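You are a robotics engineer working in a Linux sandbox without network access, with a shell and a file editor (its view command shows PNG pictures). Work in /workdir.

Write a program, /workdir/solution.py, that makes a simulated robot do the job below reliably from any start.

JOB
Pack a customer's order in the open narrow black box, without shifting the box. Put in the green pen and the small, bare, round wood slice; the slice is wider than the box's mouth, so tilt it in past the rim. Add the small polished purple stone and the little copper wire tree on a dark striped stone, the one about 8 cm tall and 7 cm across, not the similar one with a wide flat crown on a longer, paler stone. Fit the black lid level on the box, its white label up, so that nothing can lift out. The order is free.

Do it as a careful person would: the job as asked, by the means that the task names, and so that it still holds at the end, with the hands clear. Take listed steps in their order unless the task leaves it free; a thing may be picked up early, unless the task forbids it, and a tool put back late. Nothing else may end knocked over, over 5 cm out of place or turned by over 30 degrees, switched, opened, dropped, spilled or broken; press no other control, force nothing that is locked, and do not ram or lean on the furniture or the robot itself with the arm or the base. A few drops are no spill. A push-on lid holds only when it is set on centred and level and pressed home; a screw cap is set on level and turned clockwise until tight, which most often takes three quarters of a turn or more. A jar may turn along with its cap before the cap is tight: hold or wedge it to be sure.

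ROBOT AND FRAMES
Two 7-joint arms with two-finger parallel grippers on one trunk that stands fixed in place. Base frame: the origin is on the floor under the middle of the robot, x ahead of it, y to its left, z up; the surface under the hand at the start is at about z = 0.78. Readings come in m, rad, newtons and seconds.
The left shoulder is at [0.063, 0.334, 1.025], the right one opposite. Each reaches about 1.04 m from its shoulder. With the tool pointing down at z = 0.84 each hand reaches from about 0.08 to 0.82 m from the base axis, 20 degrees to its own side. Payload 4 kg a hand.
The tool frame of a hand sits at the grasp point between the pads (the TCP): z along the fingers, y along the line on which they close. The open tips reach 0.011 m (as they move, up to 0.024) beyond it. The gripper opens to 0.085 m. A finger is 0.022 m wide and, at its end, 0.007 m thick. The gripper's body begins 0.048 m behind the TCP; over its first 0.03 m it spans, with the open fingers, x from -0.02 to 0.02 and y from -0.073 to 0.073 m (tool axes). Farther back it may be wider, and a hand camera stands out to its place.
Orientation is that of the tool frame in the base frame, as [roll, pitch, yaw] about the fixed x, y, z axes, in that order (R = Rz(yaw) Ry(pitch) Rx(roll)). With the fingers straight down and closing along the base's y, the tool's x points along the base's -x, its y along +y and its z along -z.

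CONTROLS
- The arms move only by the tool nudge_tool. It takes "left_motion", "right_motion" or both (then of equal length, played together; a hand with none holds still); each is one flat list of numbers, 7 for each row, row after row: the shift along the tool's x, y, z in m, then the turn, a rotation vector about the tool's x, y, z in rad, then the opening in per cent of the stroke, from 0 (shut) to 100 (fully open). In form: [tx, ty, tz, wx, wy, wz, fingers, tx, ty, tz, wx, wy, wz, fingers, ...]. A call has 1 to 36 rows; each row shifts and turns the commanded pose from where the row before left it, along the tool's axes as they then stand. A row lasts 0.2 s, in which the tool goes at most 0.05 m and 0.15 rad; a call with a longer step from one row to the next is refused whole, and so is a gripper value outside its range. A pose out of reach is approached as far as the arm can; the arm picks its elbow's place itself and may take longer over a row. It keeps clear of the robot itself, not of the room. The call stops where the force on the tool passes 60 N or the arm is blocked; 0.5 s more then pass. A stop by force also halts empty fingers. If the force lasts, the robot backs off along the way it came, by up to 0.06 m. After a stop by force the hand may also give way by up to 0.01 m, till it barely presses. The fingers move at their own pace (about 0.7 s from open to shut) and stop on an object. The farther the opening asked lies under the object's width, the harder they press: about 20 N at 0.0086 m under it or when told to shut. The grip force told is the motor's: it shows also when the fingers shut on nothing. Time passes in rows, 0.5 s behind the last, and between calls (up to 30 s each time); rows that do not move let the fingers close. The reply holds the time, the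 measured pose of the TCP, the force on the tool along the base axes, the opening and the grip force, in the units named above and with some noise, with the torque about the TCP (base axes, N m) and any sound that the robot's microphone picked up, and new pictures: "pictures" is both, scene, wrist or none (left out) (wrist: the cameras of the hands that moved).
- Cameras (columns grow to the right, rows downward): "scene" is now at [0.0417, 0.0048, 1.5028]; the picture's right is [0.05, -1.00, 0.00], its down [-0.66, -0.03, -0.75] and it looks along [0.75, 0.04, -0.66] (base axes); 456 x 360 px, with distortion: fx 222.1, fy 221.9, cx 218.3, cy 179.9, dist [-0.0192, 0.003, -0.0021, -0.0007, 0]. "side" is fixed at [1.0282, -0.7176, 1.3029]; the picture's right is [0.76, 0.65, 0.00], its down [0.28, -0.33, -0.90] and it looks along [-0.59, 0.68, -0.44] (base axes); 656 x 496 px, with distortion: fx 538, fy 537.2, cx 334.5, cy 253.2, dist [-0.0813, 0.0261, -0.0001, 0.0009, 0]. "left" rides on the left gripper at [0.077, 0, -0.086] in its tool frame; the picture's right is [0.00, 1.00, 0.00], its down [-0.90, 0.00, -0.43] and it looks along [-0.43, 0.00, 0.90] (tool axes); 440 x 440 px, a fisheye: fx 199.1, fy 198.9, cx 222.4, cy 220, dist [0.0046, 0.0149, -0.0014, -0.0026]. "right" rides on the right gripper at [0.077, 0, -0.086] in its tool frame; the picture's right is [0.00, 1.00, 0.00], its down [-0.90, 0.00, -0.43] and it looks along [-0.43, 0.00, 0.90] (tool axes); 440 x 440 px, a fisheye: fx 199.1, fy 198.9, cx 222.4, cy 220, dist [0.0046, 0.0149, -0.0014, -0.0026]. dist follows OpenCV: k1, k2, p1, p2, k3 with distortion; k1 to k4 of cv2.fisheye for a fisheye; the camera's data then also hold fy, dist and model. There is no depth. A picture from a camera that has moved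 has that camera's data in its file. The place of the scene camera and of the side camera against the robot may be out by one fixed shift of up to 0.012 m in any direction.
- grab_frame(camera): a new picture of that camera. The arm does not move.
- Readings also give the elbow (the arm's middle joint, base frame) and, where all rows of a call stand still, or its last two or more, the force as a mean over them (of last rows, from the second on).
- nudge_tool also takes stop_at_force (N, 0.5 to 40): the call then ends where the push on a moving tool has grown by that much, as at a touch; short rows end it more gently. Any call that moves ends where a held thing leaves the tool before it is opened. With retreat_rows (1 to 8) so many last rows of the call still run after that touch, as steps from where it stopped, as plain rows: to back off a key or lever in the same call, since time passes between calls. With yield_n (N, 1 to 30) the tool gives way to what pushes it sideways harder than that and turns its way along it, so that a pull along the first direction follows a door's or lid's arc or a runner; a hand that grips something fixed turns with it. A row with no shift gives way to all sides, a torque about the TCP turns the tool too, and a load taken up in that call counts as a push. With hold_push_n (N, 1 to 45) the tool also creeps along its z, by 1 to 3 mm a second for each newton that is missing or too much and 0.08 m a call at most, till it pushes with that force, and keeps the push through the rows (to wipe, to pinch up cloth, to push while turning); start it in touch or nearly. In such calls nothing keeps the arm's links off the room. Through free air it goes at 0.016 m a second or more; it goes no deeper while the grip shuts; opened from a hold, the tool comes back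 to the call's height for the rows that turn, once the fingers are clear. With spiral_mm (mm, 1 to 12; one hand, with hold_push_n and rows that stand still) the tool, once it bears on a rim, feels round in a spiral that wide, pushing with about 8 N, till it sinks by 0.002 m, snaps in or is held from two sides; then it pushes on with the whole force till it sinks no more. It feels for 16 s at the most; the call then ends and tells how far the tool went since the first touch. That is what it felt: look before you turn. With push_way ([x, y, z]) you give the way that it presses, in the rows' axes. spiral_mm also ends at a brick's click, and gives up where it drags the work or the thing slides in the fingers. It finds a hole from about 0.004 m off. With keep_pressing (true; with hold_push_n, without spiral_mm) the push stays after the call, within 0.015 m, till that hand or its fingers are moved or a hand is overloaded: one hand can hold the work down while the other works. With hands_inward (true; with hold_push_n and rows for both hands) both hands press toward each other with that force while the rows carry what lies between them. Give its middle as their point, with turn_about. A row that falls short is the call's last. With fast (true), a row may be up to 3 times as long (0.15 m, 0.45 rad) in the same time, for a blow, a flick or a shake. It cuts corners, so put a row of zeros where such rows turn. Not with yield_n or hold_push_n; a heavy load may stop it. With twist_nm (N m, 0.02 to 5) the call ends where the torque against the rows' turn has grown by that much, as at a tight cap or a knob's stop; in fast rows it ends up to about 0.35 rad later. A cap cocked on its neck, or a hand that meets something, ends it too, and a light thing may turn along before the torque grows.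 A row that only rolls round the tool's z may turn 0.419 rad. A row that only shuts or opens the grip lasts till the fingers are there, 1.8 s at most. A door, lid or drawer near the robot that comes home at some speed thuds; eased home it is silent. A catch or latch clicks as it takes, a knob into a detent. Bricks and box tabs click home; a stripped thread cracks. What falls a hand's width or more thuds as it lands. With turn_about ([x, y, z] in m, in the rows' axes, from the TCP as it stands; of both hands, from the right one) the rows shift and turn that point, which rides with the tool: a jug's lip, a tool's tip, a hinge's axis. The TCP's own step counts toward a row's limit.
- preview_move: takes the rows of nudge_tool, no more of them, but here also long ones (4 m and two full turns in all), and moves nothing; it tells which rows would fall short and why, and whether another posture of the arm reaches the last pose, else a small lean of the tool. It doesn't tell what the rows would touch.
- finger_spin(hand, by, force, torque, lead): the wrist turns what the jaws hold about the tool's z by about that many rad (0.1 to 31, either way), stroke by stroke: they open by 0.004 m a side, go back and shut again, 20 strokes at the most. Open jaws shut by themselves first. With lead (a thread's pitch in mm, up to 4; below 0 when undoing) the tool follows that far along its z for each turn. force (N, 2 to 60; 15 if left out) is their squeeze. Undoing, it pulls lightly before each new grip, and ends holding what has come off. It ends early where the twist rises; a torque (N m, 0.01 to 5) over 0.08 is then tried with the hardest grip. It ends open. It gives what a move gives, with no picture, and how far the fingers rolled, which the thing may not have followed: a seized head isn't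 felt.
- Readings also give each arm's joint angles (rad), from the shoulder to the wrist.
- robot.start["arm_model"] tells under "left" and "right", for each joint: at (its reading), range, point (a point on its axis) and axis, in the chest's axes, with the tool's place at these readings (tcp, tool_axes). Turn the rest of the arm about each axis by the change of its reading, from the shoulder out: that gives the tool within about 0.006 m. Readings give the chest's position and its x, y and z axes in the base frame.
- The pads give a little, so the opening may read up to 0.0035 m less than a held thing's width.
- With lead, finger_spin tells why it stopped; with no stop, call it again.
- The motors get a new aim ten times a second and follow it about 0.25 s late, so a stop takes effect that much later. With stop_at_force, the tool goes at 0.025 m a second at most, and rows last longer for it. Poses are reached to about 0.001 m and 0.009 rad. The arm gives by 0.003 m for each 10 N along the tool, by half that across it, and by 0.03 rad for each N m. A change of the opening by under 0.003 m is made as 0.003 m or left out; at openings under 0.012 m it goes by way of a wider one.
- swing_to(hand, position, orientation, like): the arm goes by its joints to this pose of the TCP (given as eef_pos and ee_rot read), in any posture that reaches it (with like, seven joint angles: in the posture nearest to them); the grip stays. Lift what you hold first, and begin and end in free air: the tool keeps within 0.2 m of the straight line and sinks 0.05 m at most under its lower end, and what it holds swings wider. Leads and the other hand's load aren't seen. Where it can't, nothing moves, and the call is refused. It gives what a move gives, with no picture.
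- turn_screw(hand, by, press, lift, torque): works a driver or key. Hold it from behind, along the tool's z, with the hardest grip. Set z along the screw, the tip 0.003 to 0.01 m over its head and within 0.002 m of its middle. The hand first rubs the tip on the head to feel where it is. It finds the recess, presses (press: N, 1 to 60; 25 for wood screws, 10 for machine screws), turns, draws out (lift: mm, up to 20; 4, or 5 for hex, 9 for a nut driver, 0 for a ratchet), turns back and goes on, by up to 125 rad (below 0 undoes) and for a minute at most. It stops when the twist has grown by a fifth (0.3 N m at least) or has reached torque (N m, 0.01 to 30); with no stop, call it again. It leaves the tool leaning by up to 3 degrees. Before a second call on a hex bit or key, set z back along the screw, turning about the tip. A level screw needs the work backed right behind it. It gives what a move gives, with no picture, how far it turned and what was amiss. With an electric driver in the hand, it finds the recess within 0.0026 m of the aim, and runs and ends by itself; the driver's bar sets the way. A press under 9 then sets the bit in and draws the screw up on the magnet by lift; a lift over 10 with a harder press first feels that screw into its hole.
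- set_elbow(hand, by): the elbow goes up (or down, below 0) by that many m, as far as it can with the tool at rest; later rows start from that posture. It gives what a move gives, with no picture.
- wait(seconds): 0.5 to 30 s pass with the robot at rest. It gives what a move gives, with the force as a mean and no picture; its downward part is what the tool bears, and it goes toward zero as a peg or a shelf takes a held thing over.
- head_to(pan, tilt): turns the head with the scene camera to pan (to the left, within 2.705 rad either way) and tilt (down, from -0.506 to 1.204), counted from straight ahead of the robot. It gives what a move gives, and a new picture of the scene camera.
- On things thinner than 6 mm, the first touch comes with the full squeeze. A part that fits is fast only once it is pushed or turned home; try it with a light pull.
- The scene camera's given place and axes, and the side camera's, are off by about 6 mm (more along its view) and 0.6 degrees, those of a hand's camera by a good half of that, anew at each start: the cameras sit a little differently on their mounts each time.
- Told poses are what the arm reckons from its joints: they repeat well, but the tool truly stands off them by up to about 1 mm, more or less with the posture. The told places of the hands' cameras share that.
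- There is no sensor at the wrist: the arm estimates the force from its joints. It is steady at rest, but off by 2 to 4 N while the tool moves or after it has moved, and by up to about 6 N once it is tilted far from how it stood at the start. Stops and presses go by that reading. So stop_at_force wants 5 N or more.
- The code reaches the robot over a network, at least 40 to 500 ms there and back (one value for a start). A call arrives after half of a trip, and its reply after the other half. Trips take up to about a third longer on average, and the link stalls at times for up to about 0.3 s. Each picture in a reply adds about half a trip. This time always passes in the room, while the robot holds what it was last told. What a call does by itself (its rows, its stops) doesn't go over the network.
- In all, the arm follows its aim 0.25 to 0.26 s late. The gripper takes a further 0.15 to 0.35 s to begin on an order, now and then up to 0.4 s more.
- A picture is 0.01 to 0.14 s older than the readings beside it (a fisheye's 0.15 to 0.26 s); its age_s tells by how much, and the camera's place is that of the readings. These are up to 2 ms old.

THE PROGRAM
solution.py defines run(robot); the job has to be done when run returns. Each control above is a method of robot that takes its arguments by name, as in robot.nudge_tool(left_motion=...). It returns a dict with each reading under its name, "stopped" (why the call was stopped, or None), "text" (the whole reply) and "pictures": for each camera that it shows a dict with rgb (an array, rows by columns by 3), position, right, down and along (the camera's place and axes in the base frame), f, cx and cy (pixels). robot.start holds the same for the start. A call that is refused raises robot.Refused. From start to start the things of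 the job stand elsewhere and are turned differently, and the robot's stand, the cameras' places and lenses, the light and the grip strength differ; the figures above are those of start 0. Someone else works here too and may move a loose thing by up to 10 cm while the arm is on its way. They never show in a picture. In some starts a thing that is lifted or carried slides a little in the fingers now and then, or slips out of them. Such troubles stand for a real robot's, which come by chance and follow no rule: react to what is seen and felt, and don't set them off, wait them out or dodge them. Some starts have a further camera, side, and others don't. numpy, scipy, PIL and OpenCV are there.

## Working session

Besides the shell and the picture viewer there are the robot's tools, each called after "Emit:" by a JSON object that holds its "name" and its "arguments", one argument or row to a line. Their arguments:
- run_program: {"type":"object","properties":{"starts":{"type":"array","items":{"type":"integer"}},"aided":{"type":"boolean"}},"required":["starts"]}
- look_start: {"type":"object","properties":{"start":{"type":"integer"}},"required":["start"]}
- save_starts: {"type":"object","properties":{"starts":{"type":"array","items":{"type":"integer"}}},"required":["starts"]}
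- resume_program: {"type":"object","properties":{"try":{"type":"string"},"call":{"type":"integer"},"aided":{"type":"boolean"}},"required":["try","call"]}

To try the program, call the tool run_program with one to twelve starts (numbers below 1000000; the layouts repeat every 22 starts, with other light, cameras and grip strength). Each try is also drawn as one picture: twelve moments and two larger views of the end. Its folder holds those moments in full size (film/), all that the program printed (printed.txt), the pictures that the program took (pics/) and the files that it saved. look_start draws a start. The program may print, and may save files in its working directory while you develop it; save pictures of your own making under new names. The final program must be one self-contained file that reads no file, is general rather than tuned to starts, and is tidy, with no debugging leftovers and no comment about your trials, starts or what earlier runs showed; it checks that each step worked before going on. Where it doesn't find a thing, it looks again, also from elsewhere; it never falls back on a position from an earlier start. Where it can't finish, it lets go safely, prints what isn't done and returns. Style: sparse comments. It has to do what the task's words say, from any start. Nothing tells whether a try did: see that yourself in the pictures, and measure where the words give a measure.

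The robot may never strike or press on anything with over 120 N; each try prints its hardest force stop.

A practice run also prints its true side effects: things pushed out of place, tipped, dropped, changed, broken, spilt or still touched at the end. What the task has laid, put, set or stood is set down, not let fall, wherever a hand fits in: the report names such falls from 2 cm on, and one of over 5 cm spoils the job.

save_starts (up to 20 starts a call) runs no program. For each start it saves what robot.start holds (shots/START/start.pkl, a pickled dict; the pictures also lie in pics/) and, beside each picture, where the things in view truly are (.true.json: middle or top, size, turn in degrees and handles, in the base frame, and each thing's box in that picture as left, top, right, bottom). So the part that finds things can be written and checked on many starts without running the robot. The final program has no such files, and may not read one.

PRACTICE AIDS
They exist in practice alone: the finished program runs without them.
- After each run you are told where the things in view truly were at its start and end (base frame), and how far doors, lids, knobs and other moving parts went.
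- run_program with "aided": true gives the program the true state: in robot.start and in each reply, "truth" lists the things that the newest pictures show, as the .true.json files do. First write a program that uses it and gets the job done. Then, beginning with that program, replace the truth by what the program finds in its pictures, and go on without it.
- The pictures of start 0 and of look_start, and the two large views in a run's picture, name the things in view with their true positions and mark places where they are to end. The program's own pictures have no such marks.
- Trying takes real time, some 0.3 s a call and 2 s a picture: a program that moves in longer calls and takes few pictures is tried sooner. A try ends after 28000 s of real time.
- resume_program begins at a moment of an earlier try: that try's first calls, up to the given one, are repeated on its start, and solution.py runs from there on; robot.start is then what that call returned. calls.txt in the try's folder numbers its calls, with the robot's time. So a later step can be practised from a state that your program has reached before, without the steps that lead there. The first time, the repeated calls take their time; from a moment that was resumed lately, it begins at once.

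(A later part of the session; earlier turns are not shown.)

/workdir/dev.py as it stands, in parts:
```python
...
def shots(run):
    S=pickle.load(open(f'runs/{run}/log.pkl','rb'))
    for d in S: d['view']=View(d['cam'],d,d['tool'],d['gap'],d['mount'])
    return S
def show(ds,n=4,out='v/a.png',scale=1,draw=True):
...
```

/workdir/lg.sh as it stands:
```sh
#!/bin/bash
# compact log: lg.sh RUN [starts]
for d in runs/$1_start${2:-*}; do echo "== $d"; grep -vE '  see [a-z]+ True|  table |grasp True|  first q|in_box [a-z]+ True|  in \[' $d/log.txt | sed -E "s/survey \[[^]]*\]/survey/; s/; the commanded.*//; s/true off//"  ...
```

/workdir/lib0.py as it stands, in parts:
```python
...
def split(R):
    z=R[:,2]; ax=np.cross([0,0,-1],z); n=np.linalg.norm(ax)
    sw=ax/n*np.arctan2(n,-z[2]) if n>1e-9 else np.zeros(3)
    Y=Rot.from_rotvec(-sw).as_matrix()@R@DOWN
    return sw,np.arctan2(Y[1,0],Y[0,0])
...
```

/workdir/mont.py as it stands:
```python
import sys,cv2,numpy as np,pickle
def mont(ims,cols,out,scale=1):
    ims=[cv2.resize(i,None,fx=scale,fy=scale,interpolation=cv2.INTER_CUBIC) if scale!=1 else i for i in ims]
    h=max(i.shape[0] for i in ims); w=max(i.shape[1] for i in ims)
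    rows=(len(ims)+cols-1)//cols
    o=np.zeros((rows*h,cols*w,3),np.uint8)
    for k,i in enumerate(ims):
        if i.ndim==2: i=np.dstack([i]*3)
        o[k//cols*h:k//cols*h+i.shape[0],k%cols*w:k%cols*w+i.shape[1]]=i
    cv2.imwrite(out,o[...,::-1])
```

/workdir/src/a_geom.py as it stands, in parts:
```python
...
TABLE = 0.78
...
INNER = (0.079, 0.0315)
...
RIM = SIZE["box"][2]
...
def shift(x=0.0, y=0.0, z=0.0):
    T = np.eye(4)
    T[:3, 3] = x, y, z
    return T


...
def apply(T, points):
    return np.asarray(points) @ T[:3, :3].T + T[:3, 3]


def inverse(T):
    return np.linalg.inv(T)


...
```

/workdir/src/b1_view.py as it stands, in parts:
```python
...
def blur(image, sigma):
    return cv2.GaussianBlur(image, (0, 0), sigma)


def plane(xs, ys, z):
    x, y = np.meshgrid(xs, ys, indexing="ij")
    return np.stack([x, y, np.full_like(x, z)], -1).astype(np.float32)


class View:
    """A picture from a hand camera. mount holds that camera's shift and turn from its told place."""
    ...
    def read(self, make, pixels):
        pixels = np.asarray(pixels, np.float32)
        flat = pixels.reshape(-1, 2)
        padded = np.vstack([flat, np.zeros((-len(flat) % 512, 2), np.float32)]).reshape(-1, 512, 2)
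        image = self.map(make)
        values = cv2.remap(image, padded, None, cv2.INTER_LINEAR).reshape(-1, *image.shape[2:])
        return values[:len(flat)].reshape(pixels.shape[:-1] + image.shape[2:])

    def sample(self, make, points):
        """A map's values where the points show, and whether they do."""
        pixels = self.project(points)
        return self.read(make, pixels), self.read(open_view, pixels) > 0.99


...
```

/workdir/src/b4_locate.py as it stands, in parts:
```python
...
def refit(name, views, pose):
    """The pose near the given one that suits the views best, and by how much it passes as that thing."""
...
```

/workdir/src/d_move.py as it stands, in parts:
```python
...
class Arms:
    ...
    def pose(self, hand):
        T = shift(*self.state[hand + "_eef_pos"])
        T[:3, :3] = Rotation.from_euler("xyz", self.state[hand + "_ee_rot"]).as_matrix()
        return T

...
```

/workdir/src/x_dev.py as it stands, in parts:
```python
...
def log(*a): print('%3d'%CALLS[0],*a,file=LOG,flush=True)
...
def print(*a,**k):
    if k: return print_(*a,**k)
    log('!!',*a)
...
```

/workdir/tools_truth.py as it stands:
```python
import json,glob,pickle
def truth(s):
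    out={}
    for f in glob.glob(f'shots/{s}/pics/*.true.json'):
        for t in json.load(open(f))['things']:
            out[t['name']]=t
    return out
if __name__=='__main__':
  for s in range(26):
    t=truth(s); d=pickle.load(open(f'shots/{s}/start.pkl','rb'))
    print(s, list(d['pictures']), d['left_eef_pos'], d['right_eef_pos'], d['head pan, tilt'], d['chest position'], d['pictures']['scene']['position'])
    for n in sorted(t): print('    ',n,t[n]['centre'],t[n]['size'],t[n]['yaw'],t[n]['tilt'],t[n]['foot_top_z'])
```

View /workdir/v/a.png

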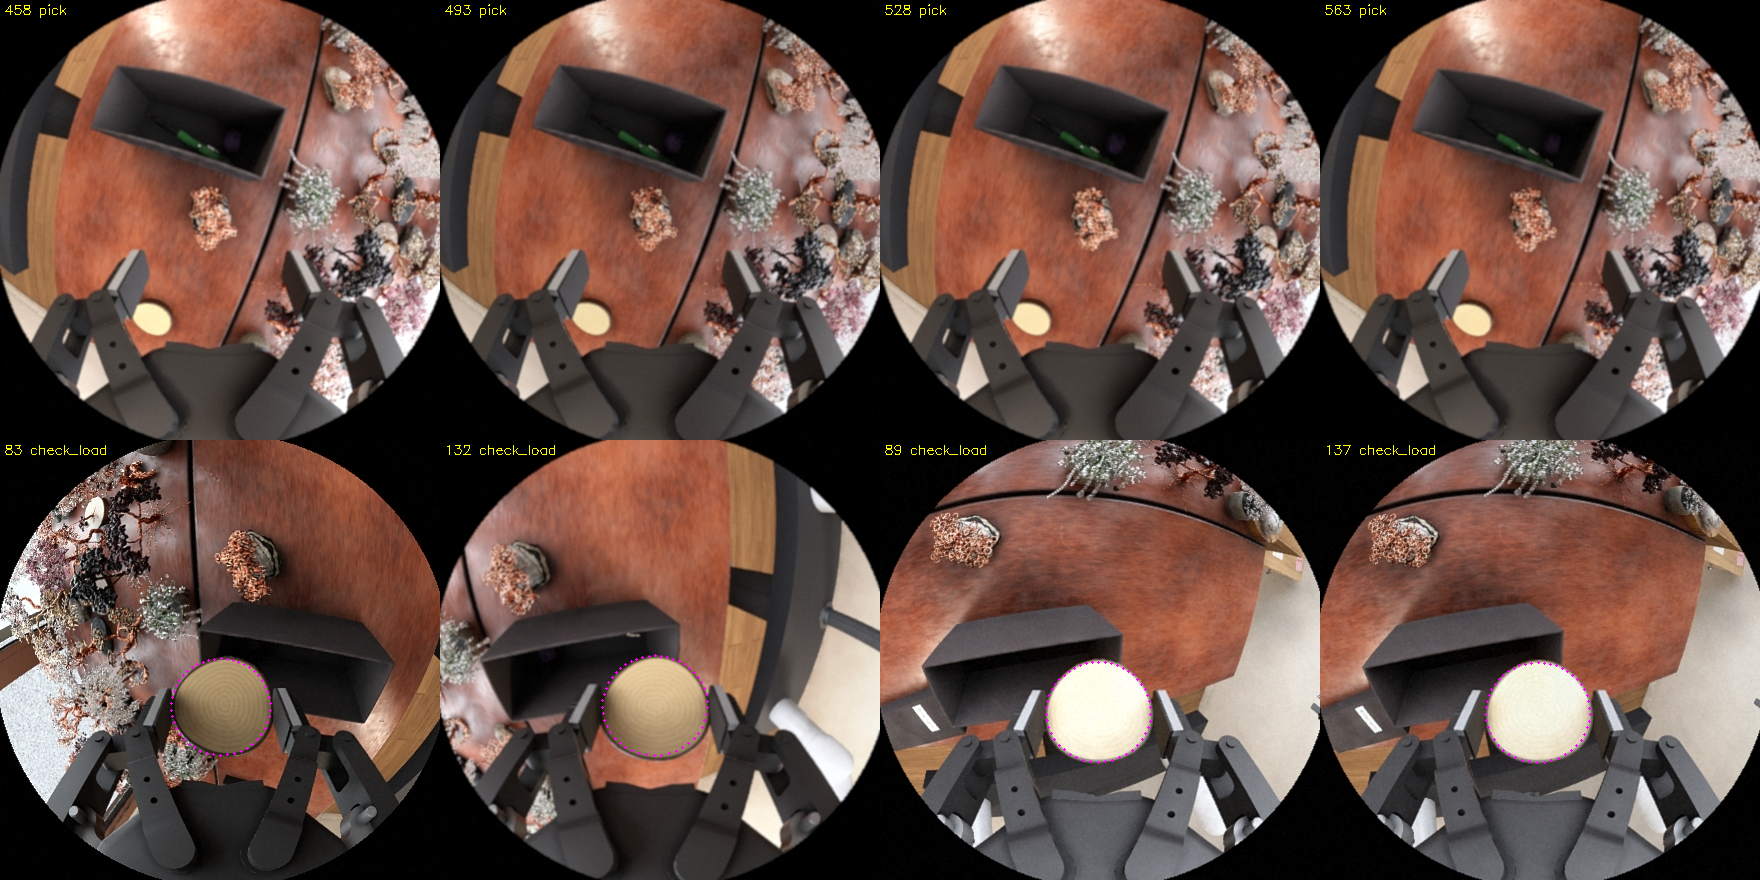

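```bash
cd /workdir && cat > t25.py <<'E'
from dev import *
from collections import defaultdict
R=defaultdict(list); W=defaultdict(list)
rng=np.random.default_rng(0)
for p in sorted(glob.glob('runs/018_*/log.pkl')+glob.glob('runs/020_*/log.pkl')):
    run=p.split('/')[1]
    for d in shots(run):
        if d['by'] not in('pick','look_into_box'): continue
        for n,t in d['truth'].items():
            if n not in d['things'] or t['tilt']>5 and n not in('pen',) : continue
            T=d['things'][n]
            if np.linalg.norm(T[:2,3]-t['centre'][:2])>0.008: continue
            if (n=='box')!=(d['by']=='look_into_box'): continue
            if n!='box' and np.linalg.norm(d['tool'][:2,3]-T[:2,3])>0.055: continue
            P,m=refit(n,[d['view']],T); R[n].append(m)
            a=rng.uniform(0,6.3); r=rng.uniform(0.015,0.05); U=shift(r*np.cos(a),r*np.sin(a))@T
            P2,m2=refit(n,[d['view']],U)
            if np.linalg.norm((P2-P)[:2,3])>0.005: W[n].append(m2)
for n in R: print(n,'right',np.round(sorted(R[n])[:14],2),'med %.2f'%np.median(R[n]),len(R[n]),'\n   wrong',np.round(sorted(W[n])[::-1][:8],2),len(W[n]))
E
python3 t25.py; for s in 0 3 5; do ./lg.sh 020 $s; grep " in \[" runs/020_start$s/log.txt | tail -2 | cut -c1-260; done
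```

```text
== runs/020_start0
 30 survey {'box': [0.561, -0.024], 'lid': [0.538, 0.321], 'pen': [0.516, -0.19], 'stone': [0.538, -0.355], 'slice': [0.665, -0.367], 'tree': [0.762, 
 30 PICK pen left cost 0.4 direct end -1 [ 0.516 -0.19 ] lean 26 w 10
 42   inhand pen True q 0.74 gap 0.0089 slid [1, 0, 0] 1° TRUE slide [-1, 0, -1] tilt 26/26
 43   release pen bottom -1.5 gap 0.0089
 47 PICK stone right cost 0.0 direct end -1 [ 0.538 -0.355] lean 0 w 22
 59   inhand stone True q 0.58 gap 0.0221 slid [0, 0, 0] 0° TRUE slide [0, 1, -3] tilt 20/20
 60   release stone bottom 12.2 gap 0.0221
 64 PICK slice right cost 2.3 via end -1 [ 0.665 -0.367] lean 15 w 68
 75   release slice bottom 4.2 gap 0.0677
 78 PICK slice left cost 0.3 direct end -1 [ 0.62 -0.2 ] lean 55 w 68
 91   inhand slice True q 0.73 gap 0.0679 slid [3, 1, -3] 0° TRUE slide [0, 0, 1] tilt 61/61
 92   release slice bottom 4.2 gap 0.0679
 96 PICK tree right cost 3.8 via end -1 [ 0.762 -0.003] lean 28 w 45
106    stop: stopped in row 6 (right hand): the held thing left the tool
106 !! tree: stopped in row 6 (right hand): the held thing left the tool
106   release tree bottom 106.2 gap 0.0355
137 survey {'box': [0.561, -0.024], 'lid': [0.538, 0.321], 'tree': [0.73, 0.018]}
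137 PICK tree right cost 2.9 via end -1 [0.73  0.018] lean 37 w 45
139 !! tree: the tree has moved
141 !! tree: there is no way to grip the tree
172 survey {'box': [0.561, -0.024], 'lid': [0.537, 0.321], 'tree': [0.73, 0.019]}
172 PICK tree left cost 4.4 via end -1 [0.73  0.019] lean 19 w 45
182   release tree bottom 0.6 gap 0.0451
185 PICK tree left cost 0.0 direct end -1 [0.62 0.16] lean 0 w 65
195   inhand tree True q 0.90 gap 0.0655 slid [1, 0, -2] 3° TRUE slide [-1, 0, 0] tilt 0/0
198   inhand tree True q 0.92 gap 0.0653 slid [-1, 0, 1] 3° TRUE slide [-1, -1, 0] tilt 1/3
199   release tree bottom 12.9 gap 0.0653
205 PICK lid left cost 0.0 direct end -1 [0.537 0.321] lean 0 w 75
216   inhand lid True q 0.94 gap 0.0737 slid [-1, 1, 3] 1° TRUE slide [-1, 0, 1] tilt 0/0
218   inhand lid True q 0.95 gap 0.0749 slid [-1, 1, 5] 0° TRUE slide [-1, 0, 4] tilt 0/0
218   release lid bottom 70.8 gap 0.0749
226 !! lid: the lid is not home
257 survey {}
257 !! lid: the box is not to be seen
286 survey {}
286 !! lid: the box is not to be seen
314 survey {'box': [0.565, -0.028]}
320 !! lid: the lid is not home
351 survey {}
351 !! lid: the box is not to be seen
379 survey {'box': [0.565, -0.028]}
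387 !! lid: the lid is not home
418 survey {'box': [0.565, -0.027]}
424 !! lid: the lid is not home
455 survey {'box': [0.564, -0.028]}
461 !! lid: the lid is not home
464 !! Not done: lid
 96   in ['pen', 'slice', 'stone'] pen [8, 3] t54 z[0.78, 0.796] | box [1, -1] t0 z[0.78, 0.877] | slice [-30, -2] t38 z[0.774, 0.843] | stone [-54, 0] t0 z[0.784, 0.798]
203   in ['pen', 'slice', 'stone', 'tree'] pen [8, 2] t37 z[0.78, 0.796] | box [1, -1] t0 z[0.78, 0.877] | slice [-35, -3] t39 z[0.775, 0.843] | tree [28, 0] t6 z[0.79, 0.876] | stone [-55, 1] t0 z[0.784, 0.798]
== runs/020_start3
 28 survey {'box': [0.577, 0.098], 'lid': [0.576, 0.358], 'pen': [0.516, -0.044], 'stone': [0.604, -0.049], 'slice': [0.509, -0.219], 'tree': [0.813, 
 28 PICK pen right cost 0.5 direct end 1 [ 0.516 -0.044] lean 26 w 10
 40   inhand pen True q 0.88 gap 0.0089 slid [0, 2, 1] 1° TRUE slide [-1, -1, 0] tilt 26/26
 41   release pen bottom -1.0 gap 0.0089
 45 PICK stone left cost 0.3 direct end 1 [ 0.604 -0.049] lean 15 w 22
 57   inhand stone True q 0.67 gap 0.0216 slid [0, 0, 0] 0° TRUE slide [0, -1, -1] tilt 25/25
 58   release stone bottom 8.3 gap 0.0216
 62 PICK slice left cost 0.0 direct end 1 [ 0.509 -0.219] lean 55 w 68
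 77   inhand slice True q 0.75 gap 0.0677 slid [2, 2, -3] 7° TRUE slide [-1, 1, 0] tilt 62/61
 78   release slice bottom 17.9 gap 0.0677
 82 PICK tree left cost 4.3 via end 1 [0.813 0.095] lean 28 w 45
 90    stop: stopped in row 6 (left hand): the held thing left the tool
 90 !! tree: stopped in row 6 (left hand): the held thing left the tool
 90   release tree bottom 97.7 gap 0.0413
121 survey {'box': [0.576, 0.097], 'lid': [0.576, 0.358], 'tree': [0.792, 0.099]}
121 PICK tree left cost 5.1 via end 1 [0.792 0.099] lean 28 w 45
129    stop: stopped in row 9 (left hand): the held thing left the tool
129 !! tree: stopped in row 9 (left hand): the held thing left the tool
129   release tree bottom 174.4 gap 0.0415
160 survey {'box': [0.576, 0.097], 'lid': [0.576, 0.358], 'tree': [0.762, 0.131]}
160 PICK tree left cost 1.3 via end 1 [0.762 0.131] lean 19 w 45
170   release tree bottom 2.8 gap 0.0451
173 PICK tree left cost 0.1 direct end 1 [ 0.582 -0.04 ] lean 0 w 65
183   inhand tree True q 0.90 gap 0.0653 slid [1, -1, -1] 4° TRUE slide [0, 0, 0] tilt 0/0
184   release tree bottom 13.9 gap 0.0653
190 PICK lid left cost 0.0 direct end 1 [0.576 0.358] lean 0 w 75
200   inhand lid True q 0.87 gap 0.0739 slid [0, 1, 0] 1° TRUE slide [-1, 1, 1] tilt 0/0
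202   inhand lid True q 0.83 gap 0.0749 slid [1, 1, -5] 4° TRUE slide [-1, 0, 0] tilt 0/1
202   release lid bottom 73.7 gap 0.0749
209 !! lid: the lid is not home
240 survey {}
240 !! lid: the box is not to be seen
268 survey {}
268 !! lid: the box is not to be seen
297 survey {}
297 !! lid: the box is not to be seen
325 survey {}
325 !! lid: the box is not to be seen
353 survey {}
353 !! lid: the box is not to be seen
381 survey {}
381 !! lid: the box is not to be seen
409 survey {}
409 !! lid: the box is not to be seen
410 !! Not done: lid
 82   in ['pen', 'slice', 'stone'] pen [-4, 7] t0 z[0.784, 0.794] | box [0, -1] t0 z[0.78, 0.877] | slice [25, 1] t42 z[0.775, 0.85] | stone [50, -5] t0 z[0.784, 0.798]
188   in ['pen', 'slice', 'stone', 'tree'] pen [-3, 7] t5 z[0.783, 0.794] | box [0, 0] t0 z[0.78, 0.877] | slice [27, 0] t42 z[0.775, 0.85] | tree [-29, -2] t4 z[0.791, 0.875] | stone [49, -3] t0 z[0.784, 0.798]
== runs/020_start5
 29 survey {'box': [0.632, 0.027], 'lid': [0.585, 0.256], 'pen': [0.609, -0.25], 'stone': [0.669, -0.202], 'slice': [0.475, 0.018], 'tree': [0.813, 0.
 29 PICK pen left cost 0.5 direct end -1 [ 0.609 -0.25 ] lean 26 w 10
 41   inhand pen True q 0.90 gap 0.0090 slid [-1, -1, 3] 4° TRUE slide [-1, -1, 1] tilt 29/26
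 42   release pen bottom -1.4 gap 0.009
 46 PICK stone right cost 0.7 direct end -1 [ 0.669 -0.202] lean 0 w 22
 58   inhand stone True q 0.69 gap 0.0215 slid [0, 0, 0] 0° TRUE slide [3, 0, 0] tilt 20/20
 59   release stone bottom 6.0 gap 0.0215
 63 PICK slice left cost 0.5 direct end -1 [0.475 0.018] lean 55 w 68
 75   inhand slice True q 0.73 gap 0.0675 slid [2, 0, -3] 2° TRUE slide [0, -1, 0] tilt 62/62
 76   release slice bottom 16.5 gap 0.0675
 80 PICK tree left cost 3.8 via end -1 [0.813 0.096] lean 28 w 45
 90   release tree bottom 0.6 gap 0.0425
 93 PICK tree left cost 0.0 direct end -1 [0.64 0.4 ] lean 0 w 65
103   inhand tree True q 0.91 gap 0.0644 slid [-1, 0, 2] 4° TRUE slide [0, 0, 0] tilt 1/0
104   release tree bottom 11.6 gap 0.0644
110 PICK lid left cost 0.1 direct end -1 [0.585 0.256] lean 0 w 75
121   inhand lid True q 0.92 gap 0.0733 slid [-1, 1, 4] 0° TRUE slide [-1, 0, 0] tilt 0/0
123   inhand lid True q 0.95 gap 0.0749 slid [-2, 1, 5] 0° TRUE slide [-1, 0, 4] tilt 0/0
123   release lid bottom 71.0 gap 0.0749
132 !! lid: the lid is not home
163 survey {}
163 !! lid: the box is not to be seen
191 survey {'box': [0.632, 0.029]}
198 !! lid: the lid is not home
229 survey {}
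229 !! lid: the box is not to be seen
258 survey {}
258 !! lid: the box is not to be seen
286 survey {'box': [0.635, 0.025]}
293 !! lid: the lid is not home
324 survey {}
324 !! lid: the box is not to be seen
352 survey {'box': [0.632, 0.028]}
359 !! lid: the lid is not home
362 !! Not done: lid
 80   in ['pen', 'slice', 'stone'] pen [1, 8] t18 z[0.782, 0.795] | box [-1, -1] t0 z[0.78, 0.877] | slice [-24, -1] t40 z[0.774, 0.847] | stone [-48, -7] t0 z[0.784, 0.798]
108   in ['pen', 'slice', 'stone', 'tree'] pen [0, 9] t18 z[0.781, 0.797] | box [-1, -1] t0 z[0.78, 0.877] | slice [-26, -1] t40 z[0.774, 0.847] | tree [31, -8] t8 z[0.788, 0.876] | stone [-49, -6] t0 z[0.784, 0.798]bash:  4504 Killed                     python3 t25.py
```

```bash
cd /workdir; free -m; cat /sys/fs/cgroup/memory.max 2>/dev/null; ls -la runs/020_start*/log.pkl; sed -n '217,227p' runs/020_start0/trace.txt | cut -c1-260; sed -n '202,210p' runs/020_start3/trace.txt | cut -c1-260;  sed -n '123,133p' runs/020_start5/trace.txt | cut -c1-260
```

```text
               total        used        free      shared  buff/cache   available
Mem:            3984         258        3816          13          68        3726
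Swap:              0           0           0
-rw-r--r-- 1 agent agent 125810527 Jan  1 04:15 runs/020_start0/log.pkl
-rw-r--r-- 1 agent agent  85046140 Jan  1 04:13 runs/020_start1/log.pkl
-rw-r--r-- 1 agent agent 110675605 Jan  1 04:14 runs/020_start2/log.pkl
-rw-r--r-- 1 agent agent 122314366 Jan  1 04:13 runs/020_start3/log.pkl
-rw-r--r-- 1 agent agent 100763435 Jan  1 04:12 runs/020_start5/log.pkl
-rw-r--r-- 1 agent agent 153196293 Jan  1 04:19 runs/020_start6/log.pkl
217 nudge t499.0 l rows 27 f66.0 pos [0.5621, -0.0266, 0.879] gap 0.0749 grip 19.5 F [-0.7, 0.2, 0.3] q [0.47, 0.89, -0.33, 1.05, 0.27, 1.23, 0.96] stopped in row 26 (left hand): the force on the tool changed by as much as was asked; the commanded pose now lie
218 grab_ t0.0
219 nudge t500.8 l rows 2 f85.2 pos [0.5621, -0.0266, 0.879] gap 0.0852 grip 0.0 F [-0.6, 0.1, -0.6] q [0.47, 0.89, -0.33, 1.05, 0.27, 1.24, 0.96]
220 nudge t502.7 l rows 6 f85.2 pos [0.5622, -0.0267, 0.9294] gap 0.0852 grip 0.1 F [-1.5, 0.7, -1.1] q [0.48, 0.85, -0.33, 0.96, 0.26, 1.36, 0.97]
221 grab_ t0.0
222 nudge t505.0 l rows 2 f20.0 pos [0.562, -0.0267, 0.9298] gap 0.0197 grip 0.2 F [-0.6, 1.0, -1.0] q [0.48, 0.85, -0.33, 0.96, 0.26, 1.36, 0.98]
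223 nudge t506.7 l rows 5 f20.0 pos [0.5543, -0.0695, 0.9297] gap 0.0197 grip 0.0 F [0.2, 0.5, 0.3] q [0.56, 0.91, -0.33, 0.85, 0.26, 1.42, 0.93]
224 nudge t509.1 l rows 9 f20.0 pos [0.554, -0.0709, 0.9032] gap 0.0199 grip 1.3 F [-1.1, 2.0, 7.6] q [0.56, 0.92, -0.32, 0.9, 0.26, 1.34, 0.92]
225 nudge t510.6 l rows 4 f20.0 pos [0.5531, -0.0699, 0.9238] gap 0.0197 grip 0.1 F [-1.3, -0.2, -1.0] q [0.56, 0.92, -0.32, 0.85, 0.26, 1.41, 0.92]
226 nudge t512.1 l rows 4 f20.0 pos [0.5539, -0.0704, 0.9302] gap 0.0197 grip 0.1 F [-0.3, -0.3, 0.3] q [0.56, 0.91, -0.33, 0.84, 0.25, 1.42, 0.93]
227 nudge t513.6 l rows 2 f31.7 pos [0.5539, -0.0704, 0.9302] gap 0.0317 grip 0.0 F [-0.4, -0.4, 0.4] q [0.56, 0.91, -0.33, 0.84, 0.26, 1.42, 0.93]
202 grab_ t0.0
203 nudge t476.1 l rows 2 f85.2 pos [0.5764, 0.0988, 0.8748] gap 0.0852 grip 0.0 F [0.1, 0.4, 3.0] q [0.41, 0.74, -0.02, 1.34, 0.02, 1.04, -0.27]
204 nudge t478.1 l rows 6 f85.2 pos [0.5769, 0.0988, 0.9297] gap 0.0852 grip 0.1 F [0.0, 1.1, 0.4] q [0.41, 0.68, -0.02, 1.25, 0.02, 1.18, -0.26]
205 grab_ t0.0
206 nudge t480.8 l rows 2 f20.0 pos [0.5769, 0.0988, 0.9296] gap 0.0197 grip 0.1 F [0.0, 1.1, 0.4] q [0.41, 0.68, -0.02, 1.25, 0.02, 1.18, -0.26]
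207 nudge t482.7 l rows 5 f20.0 pos [0.6205, 0.091, 0.9292] gap 0.0197 grip 0.1 F [-1.9, 0.8, 0.5] q [0.39, 0.81, -0.02, 1.0, 0.01, 1.33, -0.24]
208 nudge t485.3 l rows 9 f20.0 pos [0.6217, 0.0903, 0.9031] gap 0.0197 grip 0.1 F [-2.2, 1.8, 8.7] q [0.39, 0.83, -0.02, 1.05, 0.01, 1.26, -0.24]
209 nudge t486.9 l rows 4 f20.0 pos [0.6207, 0.0908, 0.9247] gap 0.0197 grip 0.1 F [0.0, 0.3, 0.1] q [0.39, 0.81, -0.02, 1.01, 0.01, 1.31, -0.25]
210 nudge t488.5 l rows 2 f31.7 pos [0.6206, 0.0909, 0.9247] gap 0.0317 grip 0.1 F [0.0, 0.3, 0.2] q [0.39, 0.81, -0.02, 1.01, 0.01, 1.31, -0.25]
123 grab_ t0.0
124 nudge t311.3 l rows 2 f85.2 pos [0.6306, 0.0242, 0.8787] gap 0.0850 grip 0.0 F [0.5, -0.9, -0.2] q [0.31, 1.0, -0.5, 0.86, 0.42, 1.35, 0.29]
125 nudge t313.3 l rows 6 f85.2 pos [0.6313, 0.024, 0.9293] gap 0.0850 grip 0.0 F [1.0, -0.3, 0.0] q [0.33, 0.97, -0.5, 0.76, 0.41, 1.48, 0.32]
126 grab_ t0.0
127 nudge t315.6 l rows 2 f20.0 pos [0.6312, 0.024, 0.9292] gap 0.0199 grip 0.1 F [1.0, -0.3, 0.0] q [0.33, 0.97, -0.5, 0.76, 0.41, 1.48, 0.32]
128 nudge t317.4 l rows 5 f20.0 pos [0.6541, -0.0135, 0.93] gap 0.0199 grip 0.0 F [-0.1, -0.5, -0.3] q [0.44, 1.12, -0.47, 0.41, 0.42, 1.65, 0.37]
129 set_e t318.9 left pos [0.6542, -0.0135, 0.9302] q [0.468, 1.105, -0.305, 0.412, 0.272, 1.642, 0.4] left hand out of reach, approached as far as the arm can: row 1
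130 nudge t321.5 l rows 9 f20.0 pos [0.6547, -0.0133, 0.903] gap 0.0199 grip 0.0 F [-0.2, -1.0, 7.4] q [0.45, 1.1, -0.3, 0.52, 0.27, 1.54, 0.39]
131 nudge t323.1 l rows 4 f20.0 pos [0.6547, -0.0127, 0.9234] gap 0.0199 grip 0.1 F [0.1, -1.2, 0.6] q [0.47, 1.11, -0.3, 0.42, 0.27, 1.64, 0.4]
132 nudge t324.8 l rows 4 f20.0 pos [0.6545, -0.0137, 0.9297] gap 0.0199 grip 0.1 F [-0.3, -0.2, 0.5] q [0.47, 1.1, -0.3, 0.42, 0.27, 1.64, 0.4]
133 nudge t326.8 l rows 2 f31.9 pos [0.6545, -0.0138, 0.9297] gap 0.0320 grip 0.0 F [-0.4, -0.2, 0.5] q [0.47, 1.1, -0.3, 0.42, 0.27, 1.64, 0.4]
```

```bash
cd /workdir && sed -n '97,107p' runs/020_start0/trace.txt | cut -c1-200; echo; sed -n '83,91p;122,130p' runs/020_start3/trace.txt | cut -c1-200; echo;  sed -n '81,91p' runs/020_start5/trace.txt | cut -c1-200; grep -E "see tree" runs/020_start[035]/log.txt | cut -c1-140
python3 - <<'E'
import re
s=open('dev.py').read()
s=s.replace("""    for d in S: d['view']=View(d['cam'],d,d['tool'],d['gap'],d['mount'])
    return S""","""    return [Shot(d) for d in S]
class Shot(dict):
    def __missing__(d,k):
        if k!='view': raise KeyError(k)
        return View(d['cam'],d,d['tool'],d['gap'],d['mount'])""")
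open('dev.py','w').write(s)
E
(ulimit -v 3000000; timeout 550 python3 t25.py)
```

```text
 97 nudge t241.2 l rows 21 f85.2 pos [0.3566, 0.6797, 1.001] gap 0.0847 grip 0.0 F [-0.4, -1.0, 0.0] q [-0.61, 0.4, 0.38, 1.52, -0.15, 1.25, 0.15]
 98 nudge t247.9 r rows 30 f85.2 pos [0.7501, 0.0022, 0.9734] gap 0.0852 grip 0.3 F [0.6, -0.7, 0.4] q [0.53, 0.86, 0.02, 0.87, 0.22, 0.96, 1.07]
 99 grab_ t0.0
100 nudge t252.7 r rows 19 f70.0 pos [0.7482, 0.0019, 0.8934] gap 0.0703 grip 0.1 F [-0.9, -0.3, 0.7] q [0.52, 0.92, 0.02, 1.02, 0.24, 0.75, 1.06]
101 grab_ t0.0
102 nudge t255.9 r rows 11 f70.0 pos [0.7498, 0.0009, 0.8563] gap 0.0703 grip 0.2 F [0.0, -0.2, 0.7] q [0.52, 0.96, 0.02, 1.06, 0.25, 0.68, 1.03]
103 nudge t257.4 r rows 4 f70.0 pos [0.75, 0.0007, 0.8485] gap 0.0703 grip 0.0 F [0.6, -0.8, 1.2] q [0.54, 0.97, 0.04, 1.06, 0.25, 0.67, 1.02]
104 nudge t263.3 r rows 2 f41.0 pos [0.7499, 0.0009, 0.8487] gap 0.0420 grip 0.8 F [0.6, -0.4, 1.8] q [0.54, 0.97, 0.04, 1.06, 0.25, 0.67, 1.02]
105 nudge t264.8 r rows 2 f36.0 pos [0.7499, 0.0009, 0.8488] gap 0.0420 grip 18.1 F [0.7, -0.5, 1.8] q [0.54, 0.97, 0.04, 1.06, 0.25, 0.67, 1.02]
106 nudge t266.7 r rows 14 f36.0 pos [0.7503, 0.0002, 0.9547] gap 0.0355 grip 0.1 F [1.1, -0.3, 1.1] q [0.53, 0.87, 0.03, 0.92, 0.21, 0.91, 1.1] stopped in row 6 (right hand): the held thing left the 
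107 nudge t268.2 r rows 2 f47.5 pos [0.7502, 0.0003, 0.9545] gap 0.0475 grip 0.0 F [1.0, -0.1, 1.3] q [0.53, 0.87, 0.03, 0.92, 0.21, 0.91, 1.1]

 83 nudge t223.1 l rows 31 f85.2 pos [0.7985, 0.1023, 0.9708] gap 0.0852 grip 0.0 F [-0.7, 1.4, 1.3] q [0.35, 0.9, -0.1, 0.8, 0.36, 1.02, 0.93]
 84 grab_ t0.0
 85 nudge t228.0 l rows 18 f70.0 pos [0.799, 0.1018, 0.8927] gap 0.0703 grip 0.0 F [-0.6, 0.9, 2.7] q [0.38, 0.97, -0.05, 0.92, 0.39, 0.87, 0.82]
 86 grab_ t0.0
 87 nudge t231.3 l rows 10 f70.0 pos [0.798, 0.1025, 0.8565] gap 0.0703 grip 0.1 F [0.0, 1.2, 2.6] q [0.38, 1.01, -0.04, 0.95, 0.39, 0.81, 0.78]
 88 nudge t232.9 l rows 4 f70.0 pos [0.7979, 0.1016, 0.8484] gap 0.0703 grip 0.0 F [0.0, 1.3, 1.9] q [0.39, 1.02, -0.02, 0.96, 0.41, 0.78, 0.76]
 89 nudge t235.0 l rows 2 f41.0 pos [0.798, 0.1016, 0.8492] gap 0.0425 grip 36.0 F [-0.6, 1.9, 3.9] q [0.4, 1.02, -0.02, 0.97, 0.41, 0.78, 0.76]
 90 nudge t236.9 l rows 13 f41.0 pos [0.7983, 0.1024, 0.946] gap 0.0413 grip 0.0 F [-0.2, 1.1, 1.2] q [0.38, 0.93, -0.07, 0.82, 0.37, 1.0, 0.86] stopped in row 6 (left hand): the held thing left the t
 91 nudge t238.5 l rows 2 f53.3 pos [0.7984, 0.1024, 0.9464] gap 0.0533 grip 0.1 F [-0.4, 1.1, 0.9] q [0.38, 0.93, -0.07, 0.82, 0.37, 1.0, 0.86]
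122 nudge t302.1 l rows 29 f85.2 pos [0.7774, 0.1054, 0.9487] gap 0.0852 grip 0.1 F [-1.0, 1.8, 0.8] q [0.27, 0.84, -0.18, 1.03, 0.36, 0.84, 1.11]
123 grab_ t0.0
124 nudge t306.3 l rows 14 f70.0 pos [0.7796, 0.1091, 0.8937] gap 0.0701 grip 0.1 F [-0.7, 1.2, 3.0] q [0.29, 0.89, -0.14, 1.1, 0.38, 0.72, 1.03]
125 grab_ t0.0
126 nudge t309.8 l rows 11 f70.0 pos [0.7792, 0.1096, 0.8561] gap 0.0701 grip 0.0 F [-1.7, 1.2, 1.9] q [0.29, 0.93, -0.13, 1.14, 0.4, 0.64, 1.02]
127 nudge t311.4 l rows 4 f70.0 pos [0.7795, 0.1084, 0.8483] gap 0.0701 grip 0.1 F [-1.3, 0.5, 3.1] q [0.29, 0.94, -0.13, 1.14, 0.4, 0.62, 1.02]
128 nudge t313.4 l rows 2 f41.0 pos [0.7795, 0.1083, 0.8493] gap 0.0425 grip 36.1 F [-2.0, 0.9, 3.7] q [0.28, 0.94, -0.14, 1.14, 0.4, 0.62, 1.03]
129 nudge t316.1 l rows 12 f41.0 pos [0.779, 0.1086, 1.023] gap 0.0415 grip 0.1 F [-0.5, 1.5, 2.0] q [0.26, 0.8, -0.22, 0.85, 0.34, 1.05, 1.16] heard: thud stopped in row 9 (left hand): the held thing
130 nudge t317.7 l rows 2 f53.5 pos [0.7791, 0.1084, 1.0225] gap 0.0535 grip 0.1 F [-1.1, 2.1, 2.0] q [0.26, 0.8, -0.22, 0.86, 0.34, 1.04, 1.16]

 81 nudge t210.5 l rows 25 f85.2 pos [0.7991, 0.1048, 0.9732] gap 0.0850 grip 0.1 F [-0.1, -1.3, -0.3] q [0.21, 0.93, -0.48, 0.81, 0.68, 1.07, 0.89]
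 82 grab_ t0.0
 83 nudge t215.4 l rows 18 f70.0 pos [0.798, 0.1015, 0.8926] gap 0.0706 grip 0.0 F [1.0, -1.3, -1.5] q [0.24, 1.01, -0.41, 0.91, 0.75, 0.95, 0.68]
 84 grab_ t0.0
 85 nudge t218.7 l rows 10 f70.0 pos [0.7974, 0.1011, 0.8566] gap 0.0706 grip 0.0 F [1.2, -0.7, -1.4] q [0.26, 1.04, -0.37, 0.95, 0.77, 0.88, 0.6]
 86 nudge t220.3 l rows 4 f70.0 pos [0.7978, 0.1023, 0.8478] gap 0.0706 grip 0.1 F [-0.1, -0.1, -1.5] q [0.26, 1.05, -0.36, 0.96, 0.77, 0.86, 0.59]
 87 nudge t221.9 l rows 2 f41.0 pos [0.7981, 0.1025, 0.8488] gap 0.0425 grip 26.1 F [-0.6, 0.5, 0.8] q [0.26, 1.04, -0.36, 0.96, 0.78, 0.86, 0.58]
 88 nudge t225.3 l rows 13 f41.0 pos [0.7993, 0.1018, 1.0452] gap 0.0425 grip 26.3 F [0.5, -0.5, -3.2] q [0.3, 0.95, -0.42, 0.51, 0.65, 1.34, 0.87]
 89 nudge t230.6 l rows 22 f41.0 pos [0.634, 0.3859, 0.8771] gap 0.0425 grip 26.1 F [0.4, -1.1, -1.8] q [0.11, 0.88, -0.06, 1.15, 0.53, 1.32, -0.53]
 90 nudge t233.1 l rows 10 f41.0 pos [0.6339, 0.3864, 0.8491] gap 0.0425 grip 25.9 F [1.8, -1.3, -0.3] q [0.12, 0.92, -0.06, 1.19, 0.54, 1.25, -0.55] stopped in row 9 (left hand): the force on the too
 91 nudge t234.9 l rows 2 f70.0 pos [0.6339, 0.3863, 0.849] gap 0.0698 grip 0.1 F [1.8, -1.4, -0.4] q [0.12, 0.92, -0.06, 1.19, 0.54, 1.25, -0.55]
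runs/020_start0/log.txt: 99   see tree True true off [0.2, -1.6, 0.5] 2.0° tilt 0/0
runs/020_start0/log.txt:101   see tree True true off [-1.3, -2.5, 0.5] 2.5° tilt 0/0
runs/020_start0/log.txt:139   see tree True true off [-20.7, -108.2, 118.9] 29.4° tilt 0/116
runs/020_start0/log.txt:174   see tree True true off [-0.5, 0.1, 0.5] 1.3° tilt 0/0
runs/020_start0/log.txt:176   see tree True true off [-0.4, 0.5, 0.5] 3.4° tilt 0/0
runs/020_start0/log.txt:187   see tree True true off [-1.2, -0.9, 0.5] -1.9° tilt 0/0
runs/020_start0/log.txt:189   see tree True true off [-0.8, -0.6, 0.5] -0.8° tilt 0/0
runs/020_start3/log.txt: 84   see tree True true off [0.2, -0.7, 0.5] 0.5° tilt 0/0
runs/020_start3/log.txt: 86   see tree True true off [0.2, -0.7, 0.5] 0.5° tilt 0/0
runs/020_start3/log.txt:123   see tree True true off [-0.0, -0.4, 0.5] 0.8° tilt 0/0
runs/020_start3/log.txt:125   see tree True true off [0.3, 0.1, 0.5] 2.1° tilt 0/0
runs/020_start3/log.txt:162   see tree True true off [-0.2, -1.8, 0.5] -1.8° tilt 0/0
runs/020_start3/log.txt:164   see tree True true off [-0.4, -0.8, 0.5] 0.5° tilt 0/0
runs/020_start3/log.txt:175   see tree True true off [0.8, 0.3, 0.5] 0.0° tilt 0/0
runs/020_start3/log.txt:177   see tree True true off [0.4, 0.3, 0.5] 0.0° tilt 0/0
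runs/020_start5/log.txt: 82   see tree True true off [-0.1, -0.4, 0.5] 2.0° tilt 0/0
runs/020_start5/log.txt: 84   see tree True true off [0.3, -0.0, 0.5] -0.0° tilt 0/0
runs/020_start5/log.txt: 95   see tree True true off [-0.3, -0.5, 0.5] -0.5° tilt 0/0
runs/020_start5/log.txt: 97   see tree True true off [-0.6, -0.8, 0.5] -1.0° tilt 0/0
box right [0.2  0.2  0.22 0.23 0.26 0.26 0.27 0.27 0.28 0.28 0.28 0.29 0.3  0.3 ] med 0.34 55 
   wrong [ 0.08  0.07  0.07  0.06  0.05  0.03  0.01 -0.03] 54
stone right [0.06 0.13 0.13 0.13 0.15 0.15 0.17 0.18 0.18 0.18 0.18 0.18 0.2  0.21] med 0.20 25 
   wrong [-0.42 -0.45 -0.45 -0.45 -0.45 -0.45 -0.45 -0.45] 23
slice right [0.07 0.1  0.13 0.15 0.15 0.17 0.2  0.21 0.22 0.23 0.23 0.23 0.23 0.24] med 0.29 60 
   wrong [-0.46 -0.5  -0.51 -0.51 -0.51 -0.51 -0.51 -0.52] 35
tree right [-0.06 -0.03  0.03  0.03  0.05  0.05  0.05  0.05  0.11  0.12  0.12  0.12
  0.14  0.14] med 0.20 60 
   wrong [ 0.02 -0.05 -0.07 -0.1  -0.11 -0.12 -0.16 -0.19] 51
pen right [-0.13 -0.09  0.11  0.14  0.19  0.19  0.2   0.25  0.26  0.28  0.32] med 0.19 11 
   wrong [-0.08 -0.09 -0.13 -0.5  -0.5  -0.5  -0.5  -0.5 ] 11
lid right [0.14 0.16 0.19 0.2  0.21 0.23 0.24 0.24 0.24 0.25 0.26 0.26 0.29 0.29] med 0.31 42 
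   wrong [-0.05 -0.05 -0.09 -0.15 -0.17 -0.22 -0.24 -0.24] 42
```

```bash
cd /workdir && cat > t26.py <<'E'
from dev import *
ims=[];
def place(view,box,tint):
    xs=np.arange(-0.078,0.078,0.001)
    floor=apply(box,plane(xs,np.arange(-0.03,0.03,0.001),0.038))
    eye=view.pose[:3,3]
    through=apply(inverse(box),floor+(eye-floor)*(RIM-0.038)/(eye[2]-TABLE-0.038))
    values,shown=view.sample(tint,floor)
    m=values*shown*(abs(through[...,:2])<INNER).all(-1)
    b=blur(m,0.015*1000)
    return xs[b.max(1).argmax()],b.max(),m
for p in sorted(glob.glob('runs/01[678]_*/log.pkl')+glob.glob('runs/020_*/log.pkl')):
    run=p.split('/')[1]
    try: S=shots(run)
    except Exception: continue
    for d in S:
        if d['by']!='look_into_box' or 'box' not in d['things']: continue
        v=d['view']; B=refit('box',[v],d['things']['box'])[0]
        x,q,m=place(v,B,dim_wood)
        t=d['truth'].get('slice'); c=apply(inverse(B),t['centre']) if t else None
        inside=c is not None and abs(c[0])<.08 and abs(c[1])<.03
        tr=d['truth'].get('tree'); ti=tr and np.abs(apply(inverse(B),tr['centre'])[:2]).max()<0.05
        if inside or q>0.1: print(run,d['call'],'x %.0f q %.2f'%(x*1000,q),'true',np.round(c[0]*1000) if inside else None,'tree' if ti else '')
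        if inside and not ti:
            rgb=v.sample(colour,apply(B,plane(np.arange(-0.09,0.09,0.0005),np.arange(-0.04,0.04,0.0005),0.038)))[0].transpose(1,0,2)
            mm=np.zeros((160,360,3),np.uint8); mm[20:140,24:336]=cv2.resize(np.uint8(m.T*255),(312,120))[...,None]
            ims.append(np.vstack([np.uint8(np.clip(rgb*2,0,255)),mm]))
mont(ims,4,'v/a.png')
E
python3 t26.py
```

```text
018_start0 139 x 33 q 0.84 true 32.0 
018_start0 206 x 32 q 0.84 true 32.0 
018_start0 239 x 32 q 0.83 true 32.0 
018_start0 272 x 33 q 0.84 true 32.0 
018_start0 305 x 33 q 0.84 true 32.0 
018_start0 338 x 32 q 0.82 true 32.0 
018_start1 95 x -78 q 0.28 true None 
018_start1 112 x -78 q 0.22 true None 
018_start1 129 x 35 q 0.71 true 33.0 
018_start1 159 x 40 q 0.69 true 33.0 tree
018_start1 161 x 41 q 0.67 true 33.0 tree
018_start1 210 x 38 q 0.68 true 32.0 tree
018_start1 253 x 37 q 0.65 true 32.0 tree
018_start4 144 x -78 q 0.34 true None 
018_start4 162 x -1 q 0.22 true None 
018_start4 181 x -28 q 0.62 true -28.0 
018_start4 197 x -34 q 0.62 true -34.0 tree
018_start4 199 x -36 q 0.60 true -34.0 tree
018_start6 94 x -78 q 0.20 true None 
018_start6 112 x -78 q 0.11 true None 
018_start6 130 x -29 q 0.88 true -29.0 
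018_start6 161 x -40 q 0.77 true -32.0 tree
018_start6 164 x -37 q 0.83 true -32.0 tree
018_start6 214 x -39 q 0.79 true -32.0 tree
018_start6 263 x -38 q 0.79 true -33.0 tree
018_start6 313 x -39 q 0.80 true -33.0 tree
018_start6 363 x -40 q 0.79 true -34.0 tree
018_start6 412 x 39 q 0.80 true 33.0 tree
018_start6 461 x -38 q 0.80 true -33.0 tree
018_start6 512 x 39 q 0.79 true 33.0 tree
020_start0 47 x -78 q 0.17 true None 
020_start0 96 x -31 q 0.71 true -30.0 
020_start0 203 x -39 q 0.72 true -35.0 tree
020_start0 205 x -37 q 0.73 true -35.0 tree
020_start1 61 x -78 q 0.30 true None 
020_start1 77 x -78 q 0.21 true None 
020_start1 94 x 12 q 0.64 true 10.0 
020_start2 46 x -78 q 0.23 true None 
020_start2 63 x 0 q 0.10 true None 
020_start2 446 x 21 q 0.18 true None tree
020_start3 62 x -78 q 0.37 true None 
020_start3 82 x 23 q 0.89 true 25.0 
020_start3 188 x 33 q 0.71 true 27.0 tree
020_start3 190 x 33 q 0.71 true 27.0 tree
020_start5 80 x -21 q 0.82 true -24.0 
020_start5 108 x -27 q 0.81 true -26.0 tree
020_start5 110 x -25 q 0.81 true -25.0 tree
020_start6 47 x 77 q 0.14 true None 
020_start6 70 x 77 q 0.12 true None 
```

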